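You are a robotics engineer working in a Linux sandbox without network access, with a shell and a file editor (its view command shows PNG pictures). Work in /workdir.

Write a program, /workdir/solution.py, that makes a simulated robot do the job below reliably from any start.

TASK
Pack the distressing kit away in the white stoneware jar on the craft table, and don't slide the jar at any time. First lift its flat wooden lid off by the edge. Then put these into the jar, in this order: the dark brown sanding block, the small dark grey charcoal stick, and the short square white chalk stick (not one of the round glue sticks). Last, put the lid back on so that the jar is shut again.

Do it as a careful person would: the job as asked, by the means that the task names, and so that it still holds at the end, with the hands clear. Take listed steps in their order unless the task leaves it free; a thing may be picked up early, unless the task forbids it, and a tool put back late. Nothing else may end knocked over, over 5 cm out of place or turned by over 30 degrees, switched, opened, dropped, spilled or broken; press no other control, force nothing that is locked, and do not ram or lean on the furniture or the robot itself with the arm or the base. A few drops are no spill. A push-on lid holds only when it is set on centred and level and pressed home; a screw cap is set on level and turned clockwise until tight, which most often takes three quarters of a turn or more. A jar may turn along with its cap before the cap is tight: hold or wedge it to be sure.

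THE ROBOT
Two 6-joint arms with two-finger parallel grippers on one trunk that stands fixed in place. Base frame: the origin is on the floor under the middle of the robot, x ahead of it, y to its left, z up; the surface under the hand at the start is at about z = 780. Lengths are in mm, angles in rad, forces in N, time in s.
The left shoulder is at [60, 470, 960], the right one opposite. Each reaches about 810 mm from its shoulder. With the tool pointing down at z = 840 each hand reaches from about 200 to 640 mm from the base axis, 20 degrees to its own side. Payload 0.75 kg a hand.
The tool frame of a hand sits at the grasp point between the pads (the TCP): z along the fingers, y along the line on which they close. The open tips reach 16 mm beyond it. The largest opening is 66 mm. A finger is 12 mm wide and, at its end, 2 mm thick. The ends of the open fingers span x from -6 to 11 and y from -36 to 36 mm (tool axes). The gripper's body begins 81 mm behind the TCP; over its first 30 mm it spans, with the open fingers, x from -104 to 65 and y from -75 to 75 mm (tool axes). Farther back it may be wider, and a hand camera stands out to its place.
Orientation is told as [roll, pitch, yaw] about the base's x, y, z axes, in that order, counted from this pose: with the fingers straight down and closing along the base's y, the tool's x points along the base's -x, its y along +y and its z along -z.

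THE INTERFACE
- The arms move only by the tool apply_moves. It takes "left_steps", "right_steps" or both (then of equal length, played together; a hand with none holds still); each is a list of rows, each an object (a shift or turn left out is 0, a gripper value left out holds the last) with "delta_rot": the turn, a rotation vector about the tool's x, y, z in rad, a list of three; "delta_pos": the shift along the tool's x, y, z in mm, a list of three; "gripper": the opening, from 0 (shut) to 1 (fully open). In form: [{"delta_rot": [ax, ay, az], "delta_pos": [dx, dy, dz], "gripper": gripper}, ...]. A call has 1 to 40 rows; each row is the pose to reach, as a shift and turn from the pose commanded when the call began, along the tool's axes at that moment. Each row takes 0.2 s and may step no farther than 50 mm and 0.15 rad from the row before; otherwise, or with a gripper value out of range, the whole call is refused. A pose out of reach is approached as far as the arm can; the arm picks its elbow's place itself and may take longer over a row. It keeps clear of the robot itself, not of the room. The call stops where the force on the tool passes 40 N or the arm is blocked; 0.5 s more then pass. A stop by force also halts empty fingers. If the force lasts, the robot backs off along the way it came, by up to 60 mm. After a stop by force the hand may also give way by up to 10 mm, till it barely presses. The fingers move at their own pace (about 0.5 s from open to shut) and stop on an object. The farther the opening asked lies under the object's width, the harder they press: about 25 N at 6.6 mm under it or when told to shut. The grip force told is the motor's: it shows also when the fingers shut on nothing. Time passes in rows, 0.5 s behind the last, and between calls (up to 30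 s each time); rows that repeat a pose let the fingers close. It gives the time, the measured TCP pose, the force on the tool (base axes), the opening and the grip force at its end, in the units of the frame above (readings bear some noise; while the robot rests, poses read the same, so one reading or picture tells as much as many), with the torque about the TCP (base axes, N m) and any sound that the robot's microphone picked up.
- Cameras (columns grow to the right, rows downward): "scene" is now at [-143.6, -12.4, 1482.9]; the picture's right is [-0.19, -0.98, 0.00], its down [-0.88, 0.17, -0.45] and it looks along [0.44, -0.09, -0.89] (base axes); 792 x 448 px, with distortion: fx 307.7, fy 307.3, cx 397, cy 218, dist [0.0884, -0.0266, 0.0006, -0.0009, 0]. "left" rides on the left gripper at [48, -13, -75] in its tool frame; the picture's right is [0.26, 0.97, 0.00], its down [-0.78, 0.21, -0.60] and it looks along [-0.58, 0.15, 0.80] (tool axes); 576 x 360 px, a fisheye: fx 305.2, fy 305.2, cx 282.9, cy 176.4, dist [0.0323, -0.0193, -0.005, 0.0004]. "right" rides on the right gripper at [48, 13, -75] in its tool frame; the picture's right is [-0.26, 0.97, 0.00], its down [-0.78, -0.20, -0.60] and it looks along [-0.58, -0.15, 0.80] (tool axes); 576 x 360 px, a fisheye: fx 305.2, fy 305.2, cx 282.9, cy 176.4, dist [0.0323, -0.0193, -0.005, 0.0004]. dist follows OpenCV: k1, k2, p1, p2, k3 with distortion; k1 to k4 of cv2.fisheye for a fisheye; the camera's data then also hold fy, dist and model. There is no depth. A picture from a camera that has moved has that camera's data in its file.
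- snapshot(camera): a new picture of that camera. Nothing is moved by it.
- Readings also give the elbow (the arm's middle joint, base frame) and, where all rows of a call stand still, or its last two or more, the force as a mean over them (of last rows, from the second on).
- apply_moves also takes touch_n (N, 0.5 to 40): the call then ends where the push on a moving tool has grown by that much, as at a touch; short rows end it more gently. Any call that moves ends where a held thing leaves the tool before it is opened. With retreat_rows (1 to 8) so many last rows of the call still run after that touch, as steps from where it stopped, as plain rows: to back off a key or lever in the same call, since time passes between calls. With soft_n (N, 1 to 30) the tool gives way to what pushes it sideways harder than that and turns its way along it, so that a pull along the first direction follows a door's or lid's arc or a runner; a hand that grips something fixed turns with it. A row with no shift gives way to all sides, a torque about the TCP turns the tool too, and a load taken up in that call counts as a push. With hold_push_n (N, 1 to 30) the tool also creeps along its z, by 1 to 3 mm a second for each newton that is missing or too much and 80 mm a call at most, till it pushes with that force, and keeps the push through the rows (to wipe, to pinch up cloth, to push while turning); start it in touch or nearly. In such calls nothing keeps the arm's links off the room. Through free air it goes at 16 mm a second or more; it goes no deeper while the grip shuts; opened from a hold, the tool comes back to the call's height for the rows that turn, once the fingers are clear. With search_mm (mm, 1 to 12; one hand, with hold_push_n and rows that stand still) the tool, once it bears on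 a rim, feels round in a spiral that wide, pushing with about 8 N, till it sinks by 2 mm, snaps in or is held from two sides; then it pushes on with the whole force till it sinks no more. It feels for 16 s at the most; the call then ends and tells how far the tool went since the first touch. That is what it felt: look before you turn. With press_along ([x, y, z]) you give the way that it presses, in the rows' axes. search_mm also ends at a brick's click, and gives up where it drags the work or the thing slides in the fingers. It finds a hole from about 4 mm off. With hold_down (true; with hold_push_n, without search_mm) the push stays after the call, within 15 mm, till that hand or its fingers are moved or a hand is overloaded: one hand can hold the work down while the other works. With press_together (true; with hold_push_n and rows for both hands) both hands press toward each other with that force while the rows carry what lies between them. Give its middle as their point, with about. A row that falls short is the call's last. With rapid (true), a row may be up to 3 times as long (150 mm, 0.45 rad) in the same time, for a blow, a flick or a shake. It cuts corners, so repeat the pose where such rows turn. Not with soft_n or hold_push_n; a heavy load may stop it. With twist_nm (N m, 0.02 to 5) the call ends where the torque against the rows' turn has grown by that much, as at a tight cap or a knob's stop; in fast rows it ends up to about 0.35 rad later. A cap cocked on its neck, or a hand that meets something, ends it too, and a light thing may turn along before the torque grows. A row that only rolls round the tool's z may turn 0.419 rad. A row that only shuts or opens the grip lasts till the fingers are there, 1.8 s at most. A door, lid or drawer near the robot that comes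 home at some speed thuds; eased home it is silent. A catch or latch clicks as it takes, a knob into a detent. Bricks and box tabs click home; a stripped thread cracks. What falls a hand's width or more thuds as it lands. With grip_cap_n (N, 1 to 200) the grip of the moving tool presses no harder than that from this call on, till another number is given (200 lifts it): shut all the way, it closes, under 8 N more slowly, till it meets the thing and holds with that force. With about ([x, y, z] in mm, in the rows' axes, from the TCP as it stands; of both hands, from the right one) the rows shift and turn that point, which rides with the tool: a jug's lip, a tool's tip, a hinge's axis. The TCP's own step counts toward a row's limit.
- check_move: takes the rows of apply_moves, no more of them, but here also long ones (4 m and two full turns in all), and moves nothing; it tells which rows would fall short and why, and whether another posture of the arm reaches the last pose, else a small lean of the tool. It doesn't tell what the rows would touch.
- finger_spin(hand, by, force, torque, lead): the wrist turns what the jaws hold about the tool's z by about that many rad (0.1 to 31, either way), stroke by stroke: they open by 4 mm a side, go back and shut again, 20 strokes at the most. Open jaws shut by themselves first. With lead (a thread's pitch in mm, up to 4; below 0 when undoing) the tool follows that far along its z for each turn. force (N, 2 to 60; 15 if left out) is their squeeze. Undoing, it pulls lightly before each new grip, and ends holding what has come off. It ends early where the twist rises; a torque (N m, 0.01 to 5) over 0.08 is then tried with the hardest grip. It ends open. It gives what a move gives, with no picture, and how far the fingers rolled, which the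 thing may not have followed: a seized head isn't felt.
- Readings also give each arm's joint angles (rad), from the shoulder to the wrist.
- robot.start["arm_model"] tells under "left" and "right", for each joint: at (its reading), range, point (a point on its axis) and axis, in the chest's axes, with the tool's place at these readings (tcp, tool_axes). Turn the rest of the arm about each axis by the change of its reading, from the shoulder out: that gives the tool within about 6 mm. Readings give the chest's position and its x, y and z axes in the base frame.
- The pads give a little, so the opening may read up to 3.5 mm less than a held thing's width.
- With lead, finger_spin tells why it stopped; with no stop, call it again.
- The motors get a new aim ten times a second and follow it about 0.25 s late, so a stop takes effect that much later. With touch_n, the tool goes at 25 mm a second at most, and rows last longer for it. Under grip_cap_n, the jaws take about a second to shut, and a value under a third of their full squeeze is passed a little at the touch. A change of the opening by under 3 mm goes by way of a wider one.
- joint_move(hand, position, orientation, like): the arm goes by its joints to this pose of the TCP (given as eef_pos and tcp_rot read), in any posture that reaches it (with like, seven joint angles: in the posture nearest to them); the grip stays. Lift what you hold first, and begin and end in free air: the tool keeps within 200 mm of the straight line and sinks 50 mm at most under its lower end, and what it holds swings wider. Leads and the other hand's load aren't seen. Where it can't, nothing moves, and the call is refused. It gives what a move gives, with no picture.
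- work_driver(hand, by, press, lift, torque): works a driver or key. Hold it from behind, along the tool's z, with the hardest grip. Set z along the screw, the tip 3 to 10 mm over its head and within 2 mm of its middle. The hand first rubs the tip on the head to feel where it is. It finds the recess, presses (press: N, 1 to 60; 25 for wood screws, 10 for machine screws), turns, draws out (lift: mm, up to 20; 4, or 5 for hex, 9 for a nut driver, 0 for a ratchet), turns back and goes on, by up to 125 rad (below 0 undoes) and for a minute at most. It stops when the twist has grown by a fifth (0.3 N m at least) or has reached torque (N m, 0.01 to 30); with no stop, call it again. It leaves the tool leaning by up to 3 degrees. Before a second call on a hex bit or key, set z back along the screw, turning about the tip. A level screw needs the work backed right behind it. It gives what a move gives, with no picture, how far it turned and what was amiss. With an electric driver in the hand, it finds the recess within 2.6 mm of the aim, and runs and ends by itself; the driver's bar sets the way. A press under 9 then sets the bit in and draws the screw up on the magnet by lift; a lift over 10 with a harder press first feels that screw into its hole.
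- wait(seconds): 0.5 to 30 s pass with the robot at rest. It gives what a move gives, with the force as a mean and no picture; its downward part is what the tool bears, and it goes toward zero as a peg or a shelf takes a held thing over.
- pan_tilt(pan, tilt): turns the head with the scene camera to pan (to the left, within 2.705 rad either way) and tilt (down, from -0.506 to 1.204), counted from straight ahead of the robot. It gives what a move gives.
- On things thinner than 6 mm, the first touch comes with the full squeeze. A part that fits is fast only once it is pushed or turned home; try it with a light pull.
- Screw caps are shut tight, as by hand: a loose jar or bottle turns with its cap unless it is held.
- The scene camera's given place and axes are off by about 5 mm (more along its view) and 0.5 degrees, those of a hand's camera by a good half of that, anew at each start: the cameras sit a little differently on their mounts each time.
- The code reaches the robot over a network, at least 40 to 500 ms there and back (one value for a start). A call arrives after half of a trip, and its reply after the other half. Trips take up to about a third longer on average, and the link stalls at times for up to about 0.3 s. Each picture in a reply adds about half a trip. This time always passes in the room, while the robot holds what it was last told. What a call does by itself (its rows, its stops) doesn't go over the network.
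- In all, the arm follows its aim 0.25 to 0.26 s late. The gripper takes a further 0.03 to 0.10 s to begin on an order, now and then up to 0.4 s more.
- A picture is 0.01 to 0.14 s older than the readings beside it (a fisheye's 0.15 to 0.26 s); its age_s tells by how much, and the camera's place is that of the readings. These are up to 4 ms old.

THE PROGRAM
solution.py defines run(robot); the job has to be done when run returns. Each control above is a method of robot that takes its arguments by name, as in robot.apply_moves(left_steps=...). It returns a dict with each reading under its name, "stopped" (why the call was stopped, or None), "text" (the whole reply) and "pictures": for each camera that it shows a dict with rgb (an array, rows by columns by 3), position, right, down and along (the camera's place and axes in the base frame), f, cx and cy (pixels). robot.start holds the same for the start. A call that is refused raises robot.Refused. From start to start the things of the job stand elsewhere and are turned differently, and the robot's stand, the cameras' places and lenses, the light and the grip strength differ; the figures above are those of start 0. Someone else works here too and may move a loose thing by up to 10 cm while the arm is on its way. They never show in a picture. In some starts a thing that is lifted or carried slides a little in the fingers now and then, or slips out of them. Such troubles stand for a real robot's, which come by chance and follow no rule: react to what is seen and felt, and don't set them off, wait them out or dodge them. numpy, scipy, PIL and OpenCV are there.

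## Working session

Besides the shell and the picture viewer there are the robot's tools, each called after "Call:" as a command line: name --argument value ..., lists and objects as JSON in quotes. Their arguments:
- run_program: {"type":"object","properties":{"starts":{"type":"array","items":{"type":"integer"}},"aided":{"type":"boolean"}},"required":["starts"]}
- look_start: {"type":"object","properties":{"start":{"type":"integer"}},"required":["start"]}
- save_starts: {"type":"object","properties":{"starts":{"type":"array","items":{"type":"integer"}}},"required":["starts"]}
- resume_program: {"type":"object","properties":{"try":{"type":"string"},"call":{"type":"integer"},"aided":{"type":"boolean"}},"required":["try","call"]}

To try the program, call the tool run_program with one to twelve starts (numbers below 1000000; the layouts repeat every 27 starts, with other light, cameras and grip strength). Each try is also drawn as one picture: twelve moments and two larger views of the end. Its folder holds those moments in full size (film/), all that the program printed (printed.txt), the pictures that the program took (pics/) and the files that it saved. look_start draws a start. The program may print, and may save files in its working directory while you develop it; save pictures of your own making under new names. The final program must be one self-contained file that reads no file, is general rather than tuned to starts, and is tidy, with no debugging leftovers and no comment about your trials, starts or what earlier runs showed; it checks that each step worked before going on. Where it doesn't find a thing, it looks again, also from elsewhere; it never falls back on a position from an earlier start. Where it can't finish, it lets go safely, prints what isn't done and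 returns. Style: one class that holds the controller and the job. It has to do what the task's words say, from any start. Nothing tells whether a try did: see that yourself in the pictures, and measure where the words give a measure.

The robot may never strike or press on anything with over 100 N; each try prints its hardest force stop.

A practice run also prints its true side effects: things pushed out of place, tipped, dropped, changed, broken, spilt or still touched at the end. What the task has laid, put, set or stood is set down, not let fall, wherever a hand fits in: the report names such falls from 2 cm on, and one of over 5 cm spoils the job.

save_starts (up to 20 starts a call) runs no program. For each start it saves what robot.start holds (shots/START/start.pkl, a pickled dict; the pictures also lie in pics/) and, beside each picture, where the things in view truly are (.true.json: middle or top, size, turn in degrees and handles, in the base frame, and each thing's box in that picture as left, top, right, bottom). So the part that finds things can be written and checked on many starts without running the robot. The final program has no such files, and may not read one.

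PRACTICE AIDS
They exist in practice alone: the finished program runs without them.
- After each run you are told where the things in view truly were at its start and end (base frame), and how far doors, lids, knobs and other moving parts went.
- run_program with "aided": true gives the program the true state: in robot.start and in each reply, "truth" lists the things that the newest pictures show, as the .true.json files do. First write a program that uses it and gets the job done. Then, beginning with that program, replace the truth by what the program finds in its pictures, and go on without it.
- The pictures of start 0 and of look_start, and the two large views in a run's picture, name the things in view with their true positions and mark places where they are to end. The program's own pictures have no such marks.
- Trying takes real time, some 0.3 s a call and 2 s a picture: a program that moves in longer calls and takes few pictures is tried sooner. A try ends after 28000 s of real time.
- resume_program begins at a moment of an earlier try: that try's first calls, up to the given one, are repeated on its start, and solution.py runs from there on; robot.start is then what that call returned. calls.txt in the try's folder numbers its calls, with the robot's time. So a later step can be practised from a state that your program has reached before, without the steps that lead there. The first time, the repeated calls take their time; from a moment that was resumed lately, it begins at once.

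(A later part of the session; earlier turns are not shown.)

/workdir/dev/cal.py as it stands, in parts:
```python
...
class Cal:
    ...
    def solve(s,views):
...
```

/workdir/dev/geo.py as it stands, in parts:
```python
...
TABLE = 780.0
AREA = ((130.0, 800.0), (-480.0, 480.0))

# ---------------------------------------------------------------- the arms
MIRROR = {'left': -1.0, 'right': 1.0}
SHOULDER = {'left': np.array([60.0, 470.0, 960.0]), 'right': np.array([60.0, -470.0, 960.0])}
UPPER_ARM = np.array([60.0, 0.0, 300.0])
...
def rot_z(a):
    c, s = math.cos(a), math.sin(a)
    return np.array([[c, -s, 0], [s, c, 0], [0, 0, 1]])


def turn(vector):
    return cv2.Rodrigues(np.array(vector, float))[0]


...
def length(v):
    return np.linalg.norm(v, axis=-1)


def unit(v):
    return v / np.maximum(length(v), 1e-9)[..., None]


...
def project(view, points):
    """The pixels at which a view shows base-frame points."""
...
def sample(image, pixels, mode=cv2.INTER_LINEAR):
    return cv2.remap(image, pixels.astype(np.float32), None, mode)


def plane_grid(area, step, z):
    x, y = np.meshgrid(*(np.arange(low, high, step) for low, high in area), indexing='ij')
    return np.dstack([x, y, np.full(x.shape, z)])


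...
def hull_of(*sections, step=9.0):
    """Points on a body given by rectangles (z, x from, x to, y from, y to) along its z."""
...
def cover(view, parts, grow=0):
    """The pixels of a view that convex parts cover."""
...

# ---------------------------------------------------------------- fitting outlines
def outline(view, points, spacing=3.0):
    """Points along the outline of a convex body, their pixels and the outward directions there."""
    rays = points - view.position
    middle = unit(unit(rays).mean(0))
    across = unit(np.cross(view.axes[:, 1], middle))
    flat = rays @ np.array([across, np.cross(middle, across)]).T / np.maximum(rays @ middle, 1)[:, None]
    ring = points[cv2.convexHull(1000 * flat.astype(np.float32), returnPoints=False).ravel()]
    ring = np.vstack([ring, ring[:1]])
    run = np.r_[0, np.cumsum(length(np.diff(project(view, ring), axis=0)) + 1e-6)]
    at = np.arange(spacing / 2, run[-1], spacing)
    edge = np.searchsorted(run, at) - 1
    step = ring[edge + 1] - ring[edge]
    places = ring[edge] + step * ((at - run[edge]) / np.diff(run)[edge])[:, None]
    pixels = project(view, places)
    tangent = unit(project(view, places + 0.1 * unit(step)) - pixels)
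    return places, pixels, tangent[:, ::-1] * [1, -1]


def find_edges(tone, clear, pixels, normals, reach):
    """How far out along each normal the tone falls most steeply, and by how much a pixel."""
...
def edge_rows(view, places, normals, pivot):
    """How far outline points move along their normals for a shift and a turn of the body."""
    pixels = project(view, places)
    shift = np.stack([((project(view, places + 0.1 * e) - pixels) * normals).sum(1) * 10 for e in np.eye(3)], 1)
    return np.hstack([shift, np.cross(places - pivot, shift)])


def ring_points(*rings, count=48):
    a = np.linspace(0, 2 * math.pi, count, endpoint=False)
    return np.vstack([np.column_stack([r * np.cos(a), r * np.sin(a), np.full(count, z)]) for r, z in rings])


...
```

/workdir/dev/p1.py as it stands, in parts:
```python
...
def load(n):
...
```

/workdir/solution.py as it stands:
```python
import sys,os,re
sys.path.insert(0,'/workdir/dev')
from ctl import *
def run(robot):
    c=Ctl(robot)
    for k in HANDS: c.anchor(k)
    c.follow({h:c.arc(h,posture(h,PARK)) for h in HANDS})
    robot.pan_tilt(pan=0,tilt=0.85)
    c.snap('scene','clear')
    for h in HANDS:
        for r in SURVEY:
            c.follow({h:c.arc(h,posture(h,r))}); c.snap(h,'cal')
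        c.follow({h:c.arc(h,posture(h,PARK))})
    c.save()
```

View /workdir/dev/v.png

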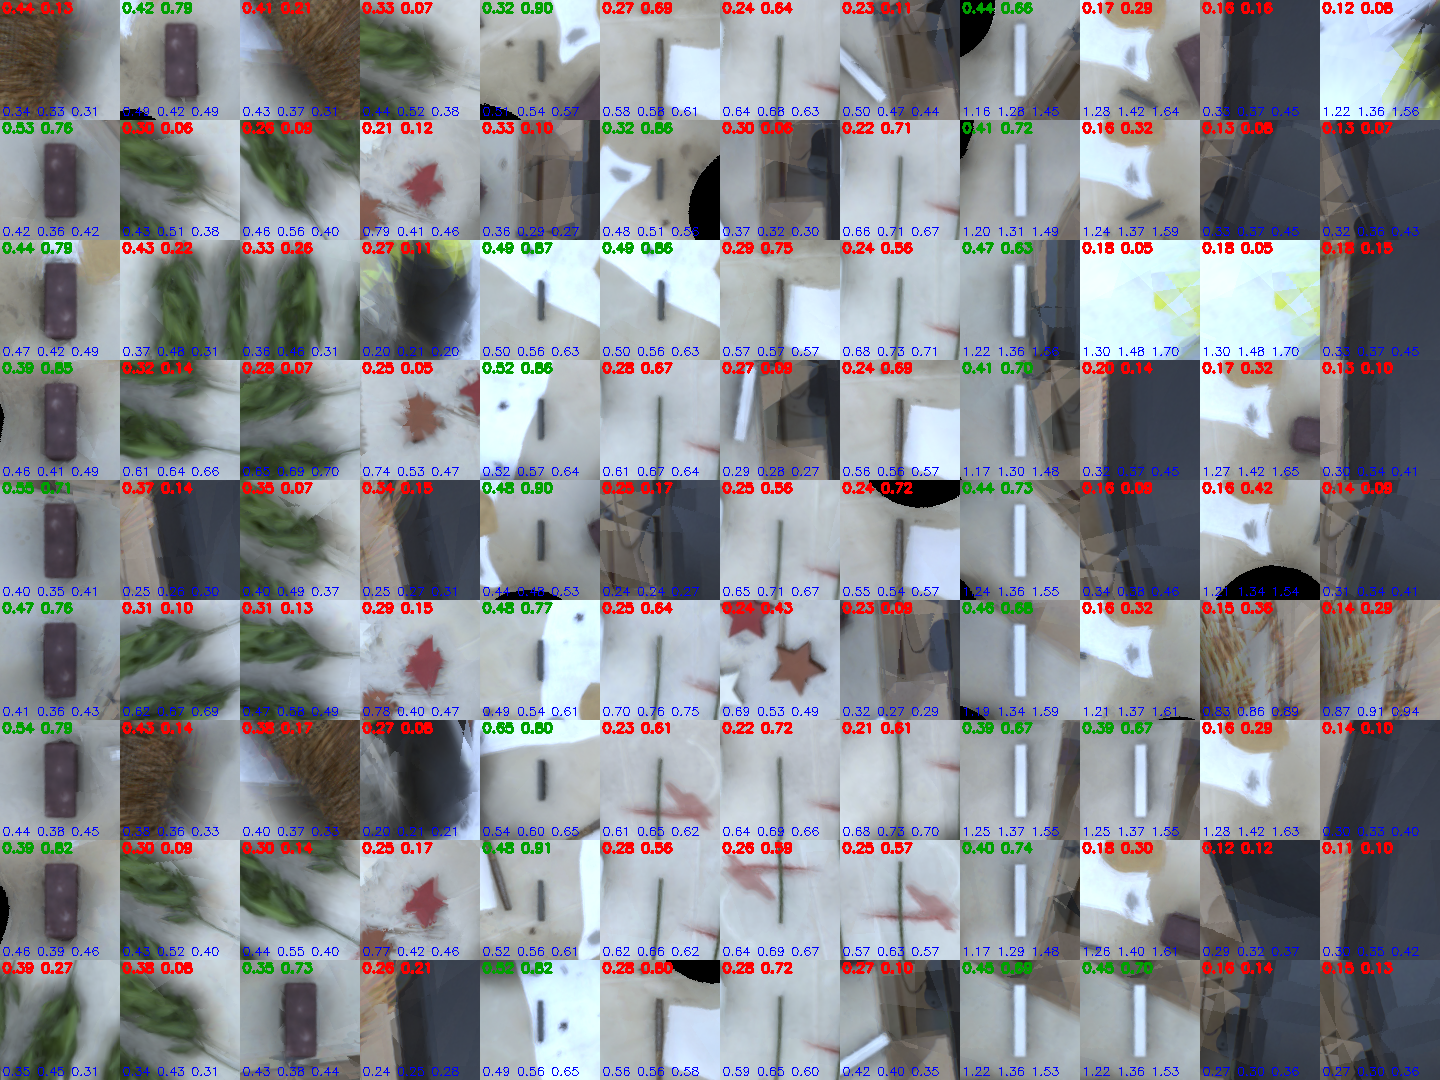

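```bash
cd /workdir; ls runs/010_start0 runs/012_start0 | head -30; cat runs/010_start0/solution.py 2>/dev/null | head -90; cut -c1-190 runs/010_start0/printed.txt | head -75
```

```text
runs/010_start0:
calls.txt
film
film.png
log.pkl
pics
printed.txt
solution.py
tr.pkl

runs/012_start0:
calls.txt
film
film.png
log.pkl
pics
printed.txt
solution.py
tr.pkl
import sys,os,re
sys.path.insert(0,'/workdir/dev')
from ctl import *
def lid_pose(centre,heading,tilt,gapmm):
    R=tool_rotation(heading,tilt); d=rot_z(heading)[:,0]
    return centre-d*(47.1+gapmm)-R@TIP,R
def run(robot):
    c=Ctl(robot)
    c.error=pickle.load(open(f'/workdir/dev/cal_005_start0.pkl','rb'))[0]
    for h in HANDS: c.anchor(h)
    robot.pan_tilt(pan=0,tilt=0.85)
    H={'left':-math.pi/2,'right':math.pi/2}; T=0.7
    P=lambda C,g:{h:lid_pose(np.array(C,float),H[h],T,g) for h in HANDS}
    def tips(): return np.mean([c.pose(h)[0]+c.pose(h)[1]@TIP for h in HANDS],0)
    def look(tag,cams=('left',)):
        for cam in cams: c.snap(cam,tag)
        print(tag,'tips',tips(),[(c.truth[n]['centre'],c.truth[n]['tilt']) for n in('lid','stoneware jar') if n in c.truth])
    def squeeze(C,F,g=0.5):
        for h in HANDS: c.push[h]=rot_z(H[h])[:,0]*F
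        c.follow(c.lines(P(C,g),2),learn=False)
    def take(C):
        C=np.array(C,float)
        c.follow(c.lines(P(C+[0,0,8],15),15)); c.follow(c.lines(P(C+[0,0,1],4),4)); c.settle(HANDS); c.show('g4')
        c.follow(c.lines(P(C,0.5),2),learn=False); look('touch')
        for F in(1,2,3.5): squeeze(C,F); c.show('F%g'%F); look('F')
    def drop(C):
        C=np.array(C,float)
        for F in(1.5,0): squeeze(C,F)
        c.follow(c.lines(P(C,18),4),learn=False); look('released'); c.follow(c.lines(P(np.r_[C[:2],1000],25),20))
    C=np.array([382,54,912.]); up=P(C+[0,0,110],40)
    c.follow({h:c.arc(h,inverse(h,up[h])) for h in HANDS})
    take(C)
    c.follow(c.lines(P(C+[0,0,14],0.5),2),learn=False); c.show('z14'); look('z14')
    c.follow(c.lines(P(C+[0,0,45],0.5),8),learn=False); c.show('z45'); look('z45',('left','right'))
    S=np.array([510,60,799.5])
    c.follow(c.lines(P([510,60,957],0.5),12),learn=False); c.show('over'); look('over')
    c.follow(c.lines(P(S+[0,0,10],0.5),12),learn=False); c.show('low'); look('low',('left','right'))
    c.follow(c.lines(P(S-[0,0,1],0.5),3),learn=False); c.show('down'); look('down')
    drop(S)
    c.follow({'right':c.arc('right',inverse('right',(np.array([300,-350,1100.]),tool_rotation(0.3))))})
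    for p,t,s in (((365,90,1000),.1,0),((382,54,960),.1,0),((400,20,1000),.4,2.4),((340,100,990),.3,-1.5),((360,120,1000),.5,1.5)):
        p=np.array(p,float); q=inverse('left',(p,tool_rotation(bearing('left',p),t,s)))
        c.follow({'left':c.arc('left',q)}); c.snap('left','jar')
    c.snap('scene','jar'); print(c.truth['lid'])
    S[:2]=c.truth['lid']['centre'][:2]; S[2]=c.truth['lid']['centre'][2]+6.5; C[:2]=c.truth['stoneware jar']['centre'][:2]
    up=P(np.r_[S[:2],1000],25); c.follow({h:c.arc(h,inverse(h,up[h])) for h in HANDS})
    take(S)
    c.follow(c.lines(P(np.r_[S[:2],957],0.5),10),learn=False); c.show('up'); look('up')
    c.follow(c.lines(P(C+[0,0,45],0.5),12),learn=False); look('above')
    c.follow(c.lines(P(C+[0,0,16],0.5),6),learn=False); c.settle(HANDS,0.7,True); c.show('16'); look('16',('left','right','scene'))
    for z in(10,5,0,-3):
        c.follow(c.lines(P(C+[0,0,z],0.5),3),learn=False); c.show('z%d'%z); look('z%d'%z)
    drop(C); look('end',('left','right','scene'))
    c.save()
settle [[0.7, 1.2], [0.8, 1.1], [0.8, 1.2], [1.0, 1.3], [1.9, 1.2], [1.8, 1.2]]
g4 l t 20.4 p [382.6 117.2 924.1] miss [0.6 1.  0.3] e [  0.6 -17.4   7.2  -6.6   0.6   0.7] F [-11.7, 7.0, 0.5] w 65.9
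g4 r t 20.4 p [382.4  -8.8 923.5] miss [ 0.4 -0.6 -0.3] e [  1.1 -16.    6.3  -6.2  -2.8   3.6] F [-9.8, -8.8, -1.0] w 66.0
touch tips [380.8  54.2 911.4] [([382.0, 54.0, 906.0], 0), ([382.0, 54.0, 841.0], 0)]
F1 l t 23.3 p [381.  112.2 922. ] miss [-1.  -0.5 -0.8] e [ -9.  -15.8   9.2 -15.1   4.3 -10.7] F [-8.0, 11.6, 4.9] w 65.9
F1 r t 23.3 p [379.8  -3.7 922.1] miss [-2.2  0.9 -0.7] e [ -7.6 -16.9   9.6 -14.6   4.7  -3.8] F [-8.1, -13.6, 3.1] w 66.0
F tips [380.3  54.2 911.2] [([383.0, 53.0, 906.0], 0), ([383.0, 53.0, 841.0], 0)]
F2 l t 24.8 p [381.3 112.  922.3] miss [-0.7 -0.7 -0.5] e [-16.6 -15.4   8.8 -25.3   4.3 -10.8] F [-7.7, 15.0, 4.3] w 65.9
F2 r t 24.8 p [380.5  -3.6 922.1] miss [-1.5  1.1 -0.7] e [-16.7 -15.7  10.1 -18.8   4.6 -10.1] F [-8.6, -17.8, 2.9] w 66.0
F tips [380.8  54.2 911.4] [([383.0, 53.0, 906.0], 0), ([383.0, 53.0, 841.0], 0)]
F3.5 l t 26.3 p [381.4 111.8 922.4] miss [-0.6 -0.9 -0.4] e [-28.3 -15.    9.6 -38.6   4.8 -11.5] F [-3.4, 15.6, 3.6] w 65.9
F3.5 r t 26.3 p [380.2  -3.7 922.1] miss [-1.8  1.  -0.7] e [-28.9 -15.7  12.6 -29.    7.5 -14.9] F [-3.9, -18.1, 3.1] w 66.0
F tips [380.6  54.1 911.4] [([384.0, 53.0, 906.0], 0), ([383.0, 53.0, 841.0], 0)]
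z14 l t 29.2 p [380.  112.  936.1] miss [-2.  -0.7 -0.7] e [-27.   19.2  13.6 -30.2  -2.    1.7] F [1.7, 12.1, -9.9] w 65.9
z14 r t 29.2 p [379.7  -3.8 930.9] miss [-2.3  0.9 -5.9] e [-28.6  31.1  12.6 -25.9   0.3   0.7] F [0.6, -15.3, -11.0] w 66.0
z14 tips [379.7  54.1 922.6] [([383.0, 54.0, 917.0], 3), ([383.0, 53.0, 841.0], 0)]
z45 l t 31.3 p [379.2 112.  966.9] miss [-2.8 -0.7 -0.9] e [-27.7  14.5  22.8 -18.1  -8.5 -10.7] F [3.1, 9.6, -8.1] w 65.9
z45 r t 31.3 p [378.7  -4.2 963.7] miss [-3.3  0.5 -4.2] e [-26.6  22.2  19.8 -26.7  -2.7   3.4] F [0.1, -13.8, -9.8] w 66.0
z45 tips [378.8  53.8 954.5] [([382.0, 53.0, 950.0], 2), ([383.0, 53.0, 841.0], 0)]
over l t 35.0 p [507.8 118.8 963.5] miss [-2.2  0.1 -4.3] e [-33.7 -21.   25.7 -30.8  -8.9 -10.7] F [-20.3, 22.3, -4.6] w 65.9
over r t 35.0 p [507.1   3.1 971.6] miss [-2.9  1.8  3.8] e [-32.2 -25.3   9.4 -27.8   6.9   2.7] F [-23.7, -28.9, -3.1] w 66.0
over tips [507.4  61.  956.8] [([511.0, 59.0, 953.0], 7), ([383.0, 53.0, 841.0], 0)]
low l t 38.9 p [509.7 117.6 817. ] miss [-0.3 -1.1 -3.3] e [-35.7  -8.8  -6.7 -22.5   5.5  -8.7] F [1.7, 11.4, 5.9] w 65.9
low r t 38.9 p [508.    2.7 817.9] miss [-2.   1.4 -2.4] e [-32.8 -11.  -12.2 -36.6  16.6  10.3] F [2.6, -11.2, 5.5] w 66.0
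low tips [508.7  60.1 806.7] [([513.0, 59.0, 802.0], 2), ([383.0, 53.0, 841.0], 0)]
down l t 41.2 p [509.8 117.8 809.4] miss [-0.2 -0.9  0. ] e [-34.5 -18.9  -0.3 -25.    0.2  -2.6] F [2.3, 12.2, 7.1] w 65.9
down r t 41.2 p [508.7   2.9 808.3] miss [-1.3  1.5 -1. ] e [-32.6 -14.4  -9.2 -36.2  11.    3.6] F [3.3, -10.8, 5.9] w 66.0
down tips [509.2  60.3 798.1] [([514.0, 59.0, 794.0], 0), ([383.0, 53.0, 841.0], 0)]
released tips [510.   60.3 797.4] [([511.0, 58.0, 794.0], 0), ([383.0, 53.0, 841.0], 0)]
{'name': 'lid', 'centre': [511.0, 58.0, 794.0], 'size': [115.0, 115.0, 27.0], 'yaw': 1.0, 'tilt': 0, 'foot_top_z': [780.0, 808.0]}
settle [[1.4, 1.2], [2.2, 1.4], [3.0, 0.6], [3.1, 0.7], [1.0, 0.8]]
g4 l t 100.4 p [510.4 120.4 813. ] miss [-0.6  0.2  0.7] e [  1.4 -21.7  10.5  -2.7  -2.3  -8.2] F [-4.8, 3.1, 3.4] w 65.9
g4 r t 100.4 p [511.6  -4.4 811.9] miss [ 0.6 -0.2 -0.4] e [  5.4 -11.6  -7.7 -15.5  -3.8   8.5] F [-11.5, -7.2, 3.7] w 66.0
touch tips [509.4  57.5 801.5] [([513.0, 57.0, 794.0], 0), ([383.0, 53.0, 841.0], 0)]
F1 l t 103.3 p [509.9 114.7 812.8] miss [-1.1 -1.9  1.5] e [-10.6 -22.4   8.8 -16.4   2.5  -0.2] F [-12.3, 10.1, 4.6] w 65.9
F1 r t 103.3 p [508.1  -0.8 812.4] miss [-2.9 -0.1  1.1] e [-11.5 -22.   10.1 -13.4  -1.6   4.8] F [-12.5, -12.3, 3.4] w 66.0
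F tips [508.8  57.  801.7] [([513.0, 56.0, 794.0], 0), ([383.0, 53.0, 841.0], 0)]
F2 l t 104.8 p [509.9 114.3 812.3] miss [-1.1 -2.4  1. ] e [-21.  -20.5   8.8 -24.2   1.7  -0. ] F [-15.9, 14.1, 4.6] w 65.9
F2 r t 104.8 p [508.5  -0.8 812.2] miss [-2.5 -0.2  0.9] e [-24.1 -20.4  11.2 -16.7  -1.4  -1.5] F [-7.5, -13.0, 4.2] w 66.0
F tips [509.   56.8 801.4] [([513.0, 56.0, 794.0], 0), ([383.0, 53.0, 841.0], 0)]
F3.5 l t 106.5 p [509.5 114.  811.8] miss [-1.5 -2.6  0.5] e [-37.1 -19.2  11.6 -35.3  -0.   -4. ] F [-11.2, 19.1, 3.4] w 65.9
F3.5 r t 106.5 p [508.2  -0.7 812.2] miss [-2.8 -0.   0.9] e [-40.1 -20.   12.7 -31.9  -0.1   2.1] F [4.5, -13.6, 5.1] w 66.0
F tips [508.7  56.7 801.2] [([513.0, 56.0, 794.0], 0), ([383.0, 53.0, 841.0], 0)]
up l t 111.0 p [508.9 115.3 972.1] miss [-2.1 -1.4  4.3] e [-41.4  12.7  17.1 -27.   -1.7  -6.6] F [-2.4, 14.4, -7.1] w 65.9
up r t 111.0 p [508.4   0.  962.3] miss [-2.6  0.7 -5.5] e [-39.9  -5.6  -1.5 -33.4  16.    8.4] F [-18.7, -26.5, -4.6] w 66.0
up tips [508.5  57.5 956.5] [([512.0, 57.0, 948.0], 4), ([383.0, 53.0, 841.0], 0)]
above tips [383.1  52.5 955.8] [([386.0, 52.0, 946.0], 3), ([383.0, 53.0, 841.0], 0)]
settle [[1.7, 1.7], [1.3, 1.3], [1.2, 1.2], [1.3, 1.3], [1.4, 1.4], [1.4, 1.4]]
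16 l t 124.2 p [383.9 110.8 937.2] miss [ 0.9 -0.8 -1.6] e [-29.4 -11.7   6.5 -29.4   4.3   1. ] F [-2.5, 16.8, 3.2] w 65.9
16 r t 124.2 p [383.7  -5.3 939.4] miss [0.7 0.4 0.5] e [-19.4 -14.2   3.  -30.1  -0.9   7.7] F [-4.8, -15.1, 2.0] w 66.0
16 tips [383.7  52.7 927.7] [([387.0, 51.0, 917.0], 3), ([383.0, 53.0, 841.0], 0)]
z10 l t 126.3 p [384.9 110.1 936. ] miss [ 1.9 -1.6  3.2] e [-29.9 -20.7   4.5 -24.3  -0.6  -6.2] F [3.0, 13.7, 8.6] w 65.9
z10 r t 126.3 p [385.2  -5.8 936.7] miss [ 2.2 -0.2  3.9] e [-23.9 -17.5  -3.4 -30.4  13.8   1.7] F [1.9, -13.1, 8.2] w 66.0
z10 tips [385.   52.1 925.8] [([388.0, 51.0, 916.0], 2), ([383.0, 54.0, 841.0], 0)]
z5 l t 128.0 p [384.6 110.5 932.7] miss [ 1.6 -1.2  4.9] e [-31.8 -23.7   2.5 -24.1   4.4  -1.4] F [1.0, 14.4, 8.1] w 65.9
z5 r t 128.0 p [384.5  -5.4 934.1] miss [1.5 0.3 6.3] e [-24.2 -21.1  -4.7 -26.9  16.4  -1.8] F [0.6, -13.8, 9.5] w 66.0
z5 tips [384.6  52.5 922.9] [([388.0, 51.0, 915.0], 4), ([383.0, 55.0, 841.0], 0)]
z0 l t 129.7 p [383.5 111.1 927.2] miss [ 0.5 -0.6  4.4] e [-32.2 -24.7   4.6 -23.7   6.4  -5.2] F [0.2, 16.7, 11.0] w 65.9
z0 r t 129.7 p [383.8  -5.3 927.3] miss [0.8 0.3 4.5] e [-25.4 -19.3  -0.4 -15.6  13.8 -12.4] F [0.0, -12.9, 9.6] w 66.0
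z0 tips [383.6  52.9 916.7] [([387.0, 52.0, 913.0], 8), ([383.0, 55.0, 841.0], 0)]
z-3 l t 131.2 p [383.7 110.9 922. ] miss [ 0.7 -0.8  2.2] e [-32.3 -18.8   1.9 -25.    7.3   1.6] F [-0.8, 15.4, 7.5] w 65.9
z-3 r t 131.2 p [381.9  -3.6 922.4] miss [-1.1  2.1  2.5] e [-19.5 -15.3  -3.  -22.2  12.2  -4. ] F [1.5, -11.1, 6.9] w 66.0
z-3 tips [382.7  53.6 911.6] [([387.0, 52.0, 913.0], 8), ([383.0, 55.0, 841.0], 0)]
released tips [384.   52.9 911.3] [([387.0, 52.0, 914.0], 8), ([383.0, 55.0, 841.0], 0)]
end tips [382.6  52.8 997.8] [([387.0, 52.0, 914.0], 8), ([383.0, 55.0, 841.0], 0)]
```

```bash
cd /workdir/dev; python3 - <<'E'
g=open('geo.py').read()
a=g.index('# ---------------------------------------------------------------- fitting outlines')
open('part1.py','w').write(g[:a])
E
cat > part2.py <<'E'
# ---------------------------------------------------------------- the things and how they look
def ring_points(*rings, count=48):
    """Points on level rings given as (radius, z)."""
    a = np.linspace(0, 2 * math.pi, count, endpoint=False)
    return np.vstack([np.column_stack([r * np.cos(a), r * np.sin(a), np.full(count, z)]) for r, z in rings])


def darkness(colour):
    """A tone is high on its thing and low around it. Colours count the table's own as (1, 1, 1)."""
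    return -np.log(np.clip(colour.mean(-1), 0.1, 1.1) + 0.1)


def woodiness(colour):
    return (colour[..., 0] - colour[..., 2]) / (colour.mean(-1) + 0.15)


def greyness(colour):
    return darkness(colour) - 0.7 * np.maximum(woodiness(colour), -0.15)


def whiteness(colour):
    return 0.4 * colour.mean(-1) - 2 * woodiness(colour)


def bar(name, size, tone, contrast):
    long, wide, high = np.array(size) / 2
    return Record(name=name, size=np.array(size, float), tone=tone, contrast=contrast, rest=TABLE + high,
                  parts=[hull_of((-high, -long, long, -wide, wide), (high, -long, long, -wide, wide))],
                  spread=(10, 10, 1.5, 0, 0.04, 0.3))


# Each thing of the kit is listed in the ways in which it can lie.
KIT = ([bar('sanding block', size, darkness, 0.9) for size in ((75, 32, 24), (75, 24, 32), (32, 24, 75))],
       [bar('charcoal stick', (41, 6, 6), greyness, 0.8)],
       [bar('chalk stick', (72, 11, 11), whiteness, 0.35)])
JAR_RADIUS, MOUTH_RADIUS, JAR_FLOOR, RIM = 55.5, 50.0, 784.0, 902.0
LID_RADIUS, LID_HALF_HEIGHT, PLUG_DEPTH = 57.5, 13.5, 10.0
SEAT = RIM - PLUG_DEPTH + LID_HALF_HEIGHT + 0.5
LID = Record(name='lid', tone=woodiness, contrast=0.45, rest=TABLE + LID_HALF_HEIGHT, face=(0, 54, 10),
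             parts=[ring_points((LID_RADIUS, -3.5), (LID_RADIUS, 12), (56, LID_HALF_HEIGHT))],
             spread=(10, 10, 6, 0.1, 0.1, 0))
CAP = Record(**{**vars(LID), 'rest': SEAT})
JAR = Record(name='jar', tone=whiteness, contrast=0.35, rest=RIM, face=(MOUTH_RADIUS, JAR_RADIUS, 0),
             parts=[ring_points((JAR_RADIUS, -2), (JAR_RADIUS, TABLE + 3 - RIM)), ring_points((JAR_RADIUS, -2))],
             spread=(10, 10, 1, 0, 0, 0))


def placed(thing, pose):
    return Record(**{**vars(thing), 'pose': pose})


def carried(pose, points):
    return pose[0] + points @ pose[1].T


def distance_from(thing, points):
    """How far points are from a thing that has a pose. The jar counts as open."""
    local = (points - thing.pose[0]) @ thing.pose[1]
    if hasattr(thing, 'size'):
        return length(np.maximum(abs(local) - thing.size / 2, 0))
    radius = np.hypot(local[:, 0], local[:, 1])
    if thing.name == 'jar':
        excess = np.maximum(MOUTH_RADIUS - radius, radius - JAR_RADIUS), local[:, 2]
    else:
        excess = radius - LID_RADIUS, abs(local[:, 2]) - LID_HALF_HEIGHT
    return np.hypot(*np.maximum(excess, 0))


# ---------------------------------------------------------------- finding things on the table
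def disc(radius):
    return cv2.getStructuringElement(cv2.MORPH_ELLIPSE, (2 * radius + 1,) * 2)


def layers(views, grid, image):
    """An image of each view laid on a level grid, nan where the view does not show the cell."""
    stack = []
    for view in views:
        pixels = project(view, grid)
        layer = sample(image(view), pixels)
        steep = length(grid - view.position) < 2.6 * (view.position[2] - grid[..., 2])
        layer[~steep | (sample(view.clear, pixels, cv2.INTER_NEAREST) == 0)] = np.nan
        stack.append(layer)
    return np.array(stack)


def middle(stack):
    """The median over the layers that show a cell."""
    ordered, count = np.sort(stack, axis=0), np.isfinite(stack).sum(0)[None]
    return sum(np.take_along_axis(ordered, index, 0)[0] for index in ((count - 1) // 2, count // 2)) / 2


def table_map(views, jar):
    """The room around the tall things, in cells, and the clutter on the table.

    The table is flat where the views agree on it, and the space is empty through which they see that.
    """
    grid = plane_grid(AREA, CELL, TABLE)
    stack = layers(views, grid, lambda view: cv2.GaussianBlur(view.colour, (0, 0), 1.2))
    for layer, ratio in zip(stack, stack / np.maximum(middle(stack), 0.05)):
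        layer /= np.median(np.vstack([ratio[np.isfinite(ratio[..., 0])], np.ones(3)]), axis=0)
    colour = np.nan_to_num(middle(stack))
    agree = (abs((stack - colour).mean(-1)) < 0.13) & (np.ptp(stack - colour, axis=-1) < 0.08)
    flat = (agree.sum(0) >= np.maximum(3, 0.5 * np.isfinite(stack[..., 0]).sum(0))) & (colour.mean(-1) > 0.5)
    plain = flat & (abs(woodiness(colour)) < 0.12) & (colour.mean(-1) > 0.7)
    beside = abs(grid[0, :, 1] - jar[1]) < 250
    front = np.argmax(ndimage.minimum_filter1d(plain[:, beside].mean(1), 7, origin=-3) > 0.5)
    floors = [cv2.morphologyEx(np.uint8(same & flat), cv2.MORPH_OPEN, disc(2)) for same in agree]
    heights = np.full(flat.shape, TABLE, np.float32)
    for z in np.arange(TABLE + 10, TALLEST + 1, 10):
        empty = np.zeros(flat.shape, np.uint8)
        for view, floor in zip(views, floors):
            ends = view.position + (grid - view.position) * (view.position[2] - TABLE) / (view.position[2] - z)
            empty |= sample(floor, (ends - grid[0, 0])[..., 1::-1] / CELL, cv2.INTER_NEAREST)
        heights[empty == 0] = z
    heights[:front + 12] = heights[front + 12]
    heights[length(grid[..., :2] - jar[:2]) < JAR_RADIUS + 30] = TABLE
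    heights = cv2.morphologyEx(heights, cv2.MORPH_OPEN, disc(5))
    heights[:max(front - 12, 0)] = TABLE
    heights[grid[..., 0] < PLATFORM[0]] = PLATFORM[1]
    solid = (heights[..., None] > TABLE + 25) & (heights[..., None] >= np.arange(TABLE, TALLEST + 50, CELL))
    dark = np.clip(darkness(colour) - cv2.medianBlur(darkness(colour), 5), 0, 1)
    clutter = 5 * ~flat + 30 * dark + ~plain
    clutter[:front + 2] = 50
    return ndimage.distance_transform_edt(~solid) * CELL, clutter.astype(np.float32), grid[front, 0, 0]


def bar_scores(thing, tone, step):
    """How much a bar that lies down the columns stands out from its sides and ends, at each cell."""
    long, wide, high = thing.size / step
    seen, slack = np.isfinite(tone).astype(np.float32), 1 + 2.5 / step + 0.2 * high

    def means(size, *offsets):
        window = tuple(2 * int(side / 2) + 1 for side in size[::-1])
        total, share = cv2.blur(np.nan_to_num(tone), window), cv2.blur(seen, window)
        mean = np.where(share > 0.3, total / np.maximum(share, 0.3), np.nan)
        return [np.roll(mean, np.round(offset).astype(int), (0, 1)) for offset in offsets]

    inside = means((0.3 * long, 0.7 * wide), (-0.3 * long, 0), (0, 0), (0.3 * long, 0))
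    sides = means((0.5 * long, 3), *itertools.product((-long / 4, long / 4), (wide / 2 + slack, -wide / 2 - slack)))
    ends = means((3, 0.7 * wide), *itertools.product((long / 2 + slack, -long / 2 - slack), (-2, 0, 2)))
    return np.nan_to_num(np.min(inside, 0) - np.fmax.reduce(sides + ends), nan=-1.0)


def guesses(thing, views, area, step=1.5):
    """Poses at which a thing may lie within an area, each with a score, the likeliest first."""
    is_bar = hasattr(thing, 'size')
    grid = plane_grid(area, step, thing.rest + (thing.size[2] / 4 if is_bar else thing.face[2]))
    tone = middle(layers(views, grid, lambda view: thing.tone(view.colour)))
    if is_bar:
        shape, span = np.array(tone.shape[::-1]), int(length(tone.shape))
        scores, yaws = [], np.arange(0, math.pi, math.pi / 30)
        for yaw in yaws:
            warp = cv2.getRotationMatrix2D(shape / 2, -math.degrees(yaw), 1)
            warp[:, 2] += (span - shape) / 2
            turned = bar_scores(thing, cv2.warpAffine(tone, warp, (span, span), borderValue=np.nan), step)
            scores.append(cv2.warpAffine(turned, warp, shape, flags=cv2.WARP_INVERSE_MAP | cv2.INTER_LINEAR))
    else:
        radius = np.hypot(*(np.indices((101, 101)) - 50)) * step
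        seen, tone = np.float32(np.isfinite(tone)), np.clip(np.nan_to_num(tone), 0, 2 * thing.contrast)
        rings = [np.float32((radius >= low) & (radius <= high)) for low, high in (thing.face[:2], (62, 74))]
        inside, around = (cv2.filter2D(tone, -1, ring) / np.maximum(cv2.filter2D(seen, -1, ring), 0.4 * ring.sum())
                          for ring in rings)
        scores, yaws = [inside - around], [0.0]
    best, which = np.max(scores, 0) / thing.contrast, np.argmax(scores, 0)
    peaks = sorted(map(tuple, np.argwhere((best == ndimage.maximum_filter(best, 21)) & (best > 0.15))),
                   key=lambda cell: -best[cell])
    return [((np.r_[grid[cell][:2], thing.rest], rot_z(yaws[which[cell]])), best[cell]) for cell in peaks]


# ---------------------------------------------------------------- fitting outlines
E
python3 - <<'E'
g=open('/workdir/dev/geo.py').read()
a=g.index('def outline('); b=g.index('def ring_points')
s=g[a:b]+'''def fit(thing, pose, views, spread=None, reaches=(8, 5, 3, 2, 2)):
    """Moves a thing's outline onto the edges in the views, by about spread along and round its own axes.

    Gives the pose and its support: the share of the outline that lies on edges, on its worst side.
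    """
    freedom = np.kron(np.eye(2), pose[1]) * (spread or thing.spread)
    tones = [thing.tone(view.colour) for view in views]
    start, amounts = pose, np.zeros(6)
    for reach in reaches:
        matrix, pull, found, seen = np.eye(6), -amounts, np.zeros(5), np.zeros(5)
        for (view, tone), part in itertools.product(zip(views, tones), thing.parts):
            points = carried(pose, part)
            if np.min(unit(points - view.position) @ view.axes[:, 2]) < 0.2:
                continue
            places, pixels, normals = outline(view, points)
            flanks = pixels + np.array([-3, 3])[:, None, None] * normals
            sight = sample(view.clear, flanks, cv2.INTER_NEAREST).all(0)
            if sight.sum() < 5:
                continue
            scale = view.focal[0] / length(pose[0] - view.position)
            offset, fall = find_edges(tone, view.clear, pixels[sight], normals[sight], round(1.5 + reach * scale))
            strength = np.minimum(fall / (0.15 * thing.contrast), 1) ** 2
            weight = strength / (1 + (offset / (0.5 + 0.4 * reach * scale)) ** 2) / (1 + scale) ** 2
            rows = edge_rows(view, places[sight], normals[sight], pose[0])
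            facing = unit(rows[:, :3] @ pose[1][:, :2])
            sides = np.column_stack([facing > 0.7, facing < -0.7, np.ones(len(rows))])
            found, seen = found + (strength * (abs(offset) < 1 + 1.2 * scale)) @ sides, seen + sides.sum(0)
            rows = rows @ freedom
            matrix, pull = matrix + rows.T @ (rows * weight[:, None]), pull + rows.T @ (offset * weight)
        amounts = amounts + np.linalg.solve(matrix, pull)
        change = freedom @ amounts
        pose = start[0] + change[:3], turn(change[3:]) @ start[1]
    return pose, np.min(found[seen >= 3] / seen[seen >= 3]) if seen[4] > 20 else 0.0


'''
open('/workdir/dev/part2.py','a').write(s)
p=open('/workdir/dev/part1.py').read()
p=p.replace("AREA = ((130.0, 800.0), (-480.0, 480.0))\n","AREA = ((130.0, 800.0), (-480.0, 480.0))\nCELL = 3.0\nTALLEST = 970.0\nPLATFORM = (170.0, 835.0)\n")
open('/workdir/dev/part1.py','w').write(p)
E
cat part1.py part2.py > main.py
cat > p6.py <<'E'
import sys,time,pickle
from p1 import load
from main import *
ims=[]
for n in sys.argv[1:]:
    err,V,T=load(n); t=time.time()
    def best(ways,area):
        out=[]
        for th in ways:
            for g,s in guesses(th,V,area)[:6]:
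                p,sup=fit(th,g,V); out.append((sup,s,th,p))
        return sorted(out,key=lambda o:-o[0]*o[1])
    o=best([CAP],((200,700),(-200,350))); jar=o[0][3][0]; off=jar-T['lid']['centre']
    print(n,'lid',[(round(float(a[0]),2),round(float(a[1]),2)) for a in o[:2]],off)
    for v in V: v.clear&=1-cover(v,[ring_points((57,780),(58,920))+jar*[1,1,0]],2)
    for ways in KIT:
        t=time.time(); o=best(ways,((150,760),(-260,340))); tr=[v for k,v in T.items() if ways[0].name.split()[0] in k][0]
        print('   ',ways[0].name[:5],[(round(float(a[0]),2),round(float(a[1]),2),int(a[2].size[2]),'*'*int(length(a[3][0]-tr['centre'])<15)) for a in o[:3]],o[0][3][0]-tr['centre']-off*[1,1,0],tr['centre'][2],tr['tilt'],'t %.1f'%(time.time()-t))
    t=time.time(); sp,cl,front=table_map(V,jar); print('    front',front,'t %.1f'%(time.time()-t))
    H=(sp==0).sum(-1)*3.
    ims.append(np.vstack([cv2.applyColorMap(np.uint8(np.clip(x,0,255)),cv2.COLORMAP_JET)[::-1,::-1] for x in (H*1.3,cl*30)]))
ims+=[ims[0]*0]*(10-len(ims)); cv2.imwrite('v.png',np.vstack([np.hstack(ims[:5]),np.hstack(ims[5:])]))
E
python3 p6.py 108 109 110 111 112 113 114 115 116
```

```text
108 lid [(0.75, 0.72), (0.06, 0.47)] [-2.4  1.4  0.1]
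    sandi [(0.71, 0.46, 24, '*'), (0.23, 0.42, 32, '*'), (0.2, 0.37, 75, '')] [ 0.2  0.4 -1.8] 792.0 0 t 11.3
    charc [(0.8, 0.47, 6, '*'), (0.33, 0.15, 6, ''), (0.09, 0.21, 6, '')] [-0.   0.4 -0.8] 783.0 0 t 3.2
    chalk [(0.58, 1.22, 11, '*'), (0.05, 0.5, 11, ''), (0.07, 0.19, 11, '')] [-0.8 -0.3  0.9] 785.0 0 t 5.0
    front 247.0 t 5.8
109 lid [(0.63, 0.64), (0.09, 0.53)] [-2.7 -0.2  0.1]
    sandi [(0.71, 0.59, 24, '*'), (0.39, 0.47, 32, '*'), (0.11, 0.57, 75, '')] [ 0.3  0.3 -1.3] 792.0 0 t 10.2
    charc [(0.74, 0.51, 6, '*'), (0.05, 0.21, 6, ''), (0.01, 0.22, 6, '')] [ 0.1  0.7 -0.7] 783.0 0 t 3.9
    chalk [(0.69, 1.17, 11, '*'), (0.03, 0.4, 11, ''), (0.04, 0.22, 11, '')] [ 0.2 -0.1  0.6] 785.0 0 t 4.6
    front 184.0 t 8.3
110 lid [(0.8, 0.72), (0.01, 0.57)] [ 1.3 -2.   0.7]
    sandi [(0.66, 0.48, 24, '*'), (0.41, 0.38, 32, '*'), (0.27, 0.28, 32, '')] [-0.   0.1 -1.4] 792.0 0 t 9.1
    charc [(0.74, 0.65, 6, '*'), (0.0, 0.16, 6, '')] [ 0.4  0.6 -0.5] 783.0 1 t 2.7
    chalk [(0.46, 1.3, 11, '*'), (0.03, 0.37, 11, ''), (0.03, 0.29, 11, '')] [-0.8 -1.1  1.7] 785.0 0 t 4.3
    front 187.0 t 8.5
111 lid [(0.77, 0.65), (0.11, 0.42)] [ 4.2 -7.2  1.1]
    sandi [(0.78, 0.43, 24, '*'), (0.35, 0.3, 32, '*'), (0.22, 0.31, 75, '')] [-0.8  1.  -1.3] 792.0 0 t 12.6
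    charc [(0.76, 0.71, 6, '*'), (0.17, 0.15, 6, ''), (0.06, 0.25, 6, '')] [-0.2 -0.9 -0.6] 783.0 1 t 5.5
    chalk [(0.57, 1.14, 11, '*'), (0.11, 0.17, 11, ''), (0.02, 0.48, 11, '')] [-0.8  1.4  0.9] 785.0 0 t 4.9
    front 253.0 t 7.6
112 lid [(0.69, 0.65), (0.17, 0.31)] [-5.3 -1.6  0.4]
    sandi [(0.6, 0.58, 24, '*'), (0.45, 0.51, 32, '*'), (0.09, 0.43, 75, '')] [-1.2  1.2 -1.6] 792.0 0 t 13.0
    charc [(0.86, 0.65, 6, '*'), (0.1, 0.17, 6, '')] [-1.2  0.5 -0.2] 783.0 0 t 3.2
    chalk [(0.54, 1.22, 11, '*'), (0.23, 0.41, 11, ''), (0.1, 0.31, 11, '')] [-0.3  0.7  0.8] 785.0 0 t 4.9
    front 181.0 t 6.9
113 lid [(0.73, 0.62), (0.15, 0.43)] [-3.3  0.4 -0. ]
    sandi [(0.66, 0.52, 24, '*'), (0.36, 0.47, 32, '*'), (0.24, 0.31, 75, '')] [-1.2  0.4  0.4] 792.0 0 t 12.1
    charc [(0.66, 0.63, 6, '*'), (0.14, 0.2, 6, ''), (0.08, 0.18, 6, '')] [-0.5  0.  -0.3] 783.0 7 t 5.1
    chalk [(0.66, 1.31, 11, '*'), (0.19, 0.26, 11, ''), (0.16, 0.28, 11, '')] [-0.9 -0.1  1.2] 785.0 0 t 4.7
    front 184.0 t 7.1
114 lid [(0.78, 0.69), (0.0, 0.24)] [6.  1.4 0.5]
    sandi [(0.77, 0.59, 24, '*'), (0.44, 0.46, 32, '*'), (0.07, 0.44, 32, '')] [ 0.1 -0.4 -2. ] 792.0 0 t 11.5
    charc [(0.75, 0.81, 6, '*')] [ 0.5 -0.5 -1.1] 783.0 0 t 2.7
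    chalk [(0.59, 1.06, 11, '*'), (0.02, 0.46, 11, ''), (0.02, 0.39, 11, '')] [ 0.3 -0.7  1. ] 785.0 0 t 5.2
    front 307.0 t 7.8
115 lid [(0.81, 0.65), (0.15, 0.46)] [ 0.4 -7.1 -0. ]
    sandi [(0.77, 0.42, 24, '*'), (0.36, 0.34, 32, '*'), (0.06, 0.32, 75, '')] [-1.8  0.9 -1.5] 792.0 0 t 10.8
    charc [(0.82, 0.64, 6, '*'), (0.13, 0.21, 6, ''), (0.09, 0.16, 6, '')] [-1.5 -1.3 -0.9] 783.0 0 t 3.5
    chalk [(0.56, 1.14, 11, '*'), (0.08, 0.16, 11, ''), (0.02, 0.46, 11, '')] [-0.3  2.1  0.3] 785.0 0 t 3.7
    front 250.0 t 6.1
116 lid [(0.83, 0.64), (0.11, 0.49)] [-6.2  0.9  0.3]
    sandi [(0.57, 0.38, 24, '*'), (0.47, 0.37, 32, '*'), (0.07, 0.36, 24, '')] [-0.3 -0.6 -1.3] 792.0 0 t 10.4
    charc [(0.7, 0.65, 6, '*'), (0.07, 0.17, 6, ''), (0.04, 0.26, 6, '')] [ 1.1  0.1 -0.7] 783.0 0 t 3.3
    chalk [(0.62, 1.25, 11, '*'), (0.05, 0.31, 11, ''), (0.02, 0.34, 11, '')] [-0.8 -0.6  0.6] 785.0 0 t 3.9
    front 181.0 t 6.1
```

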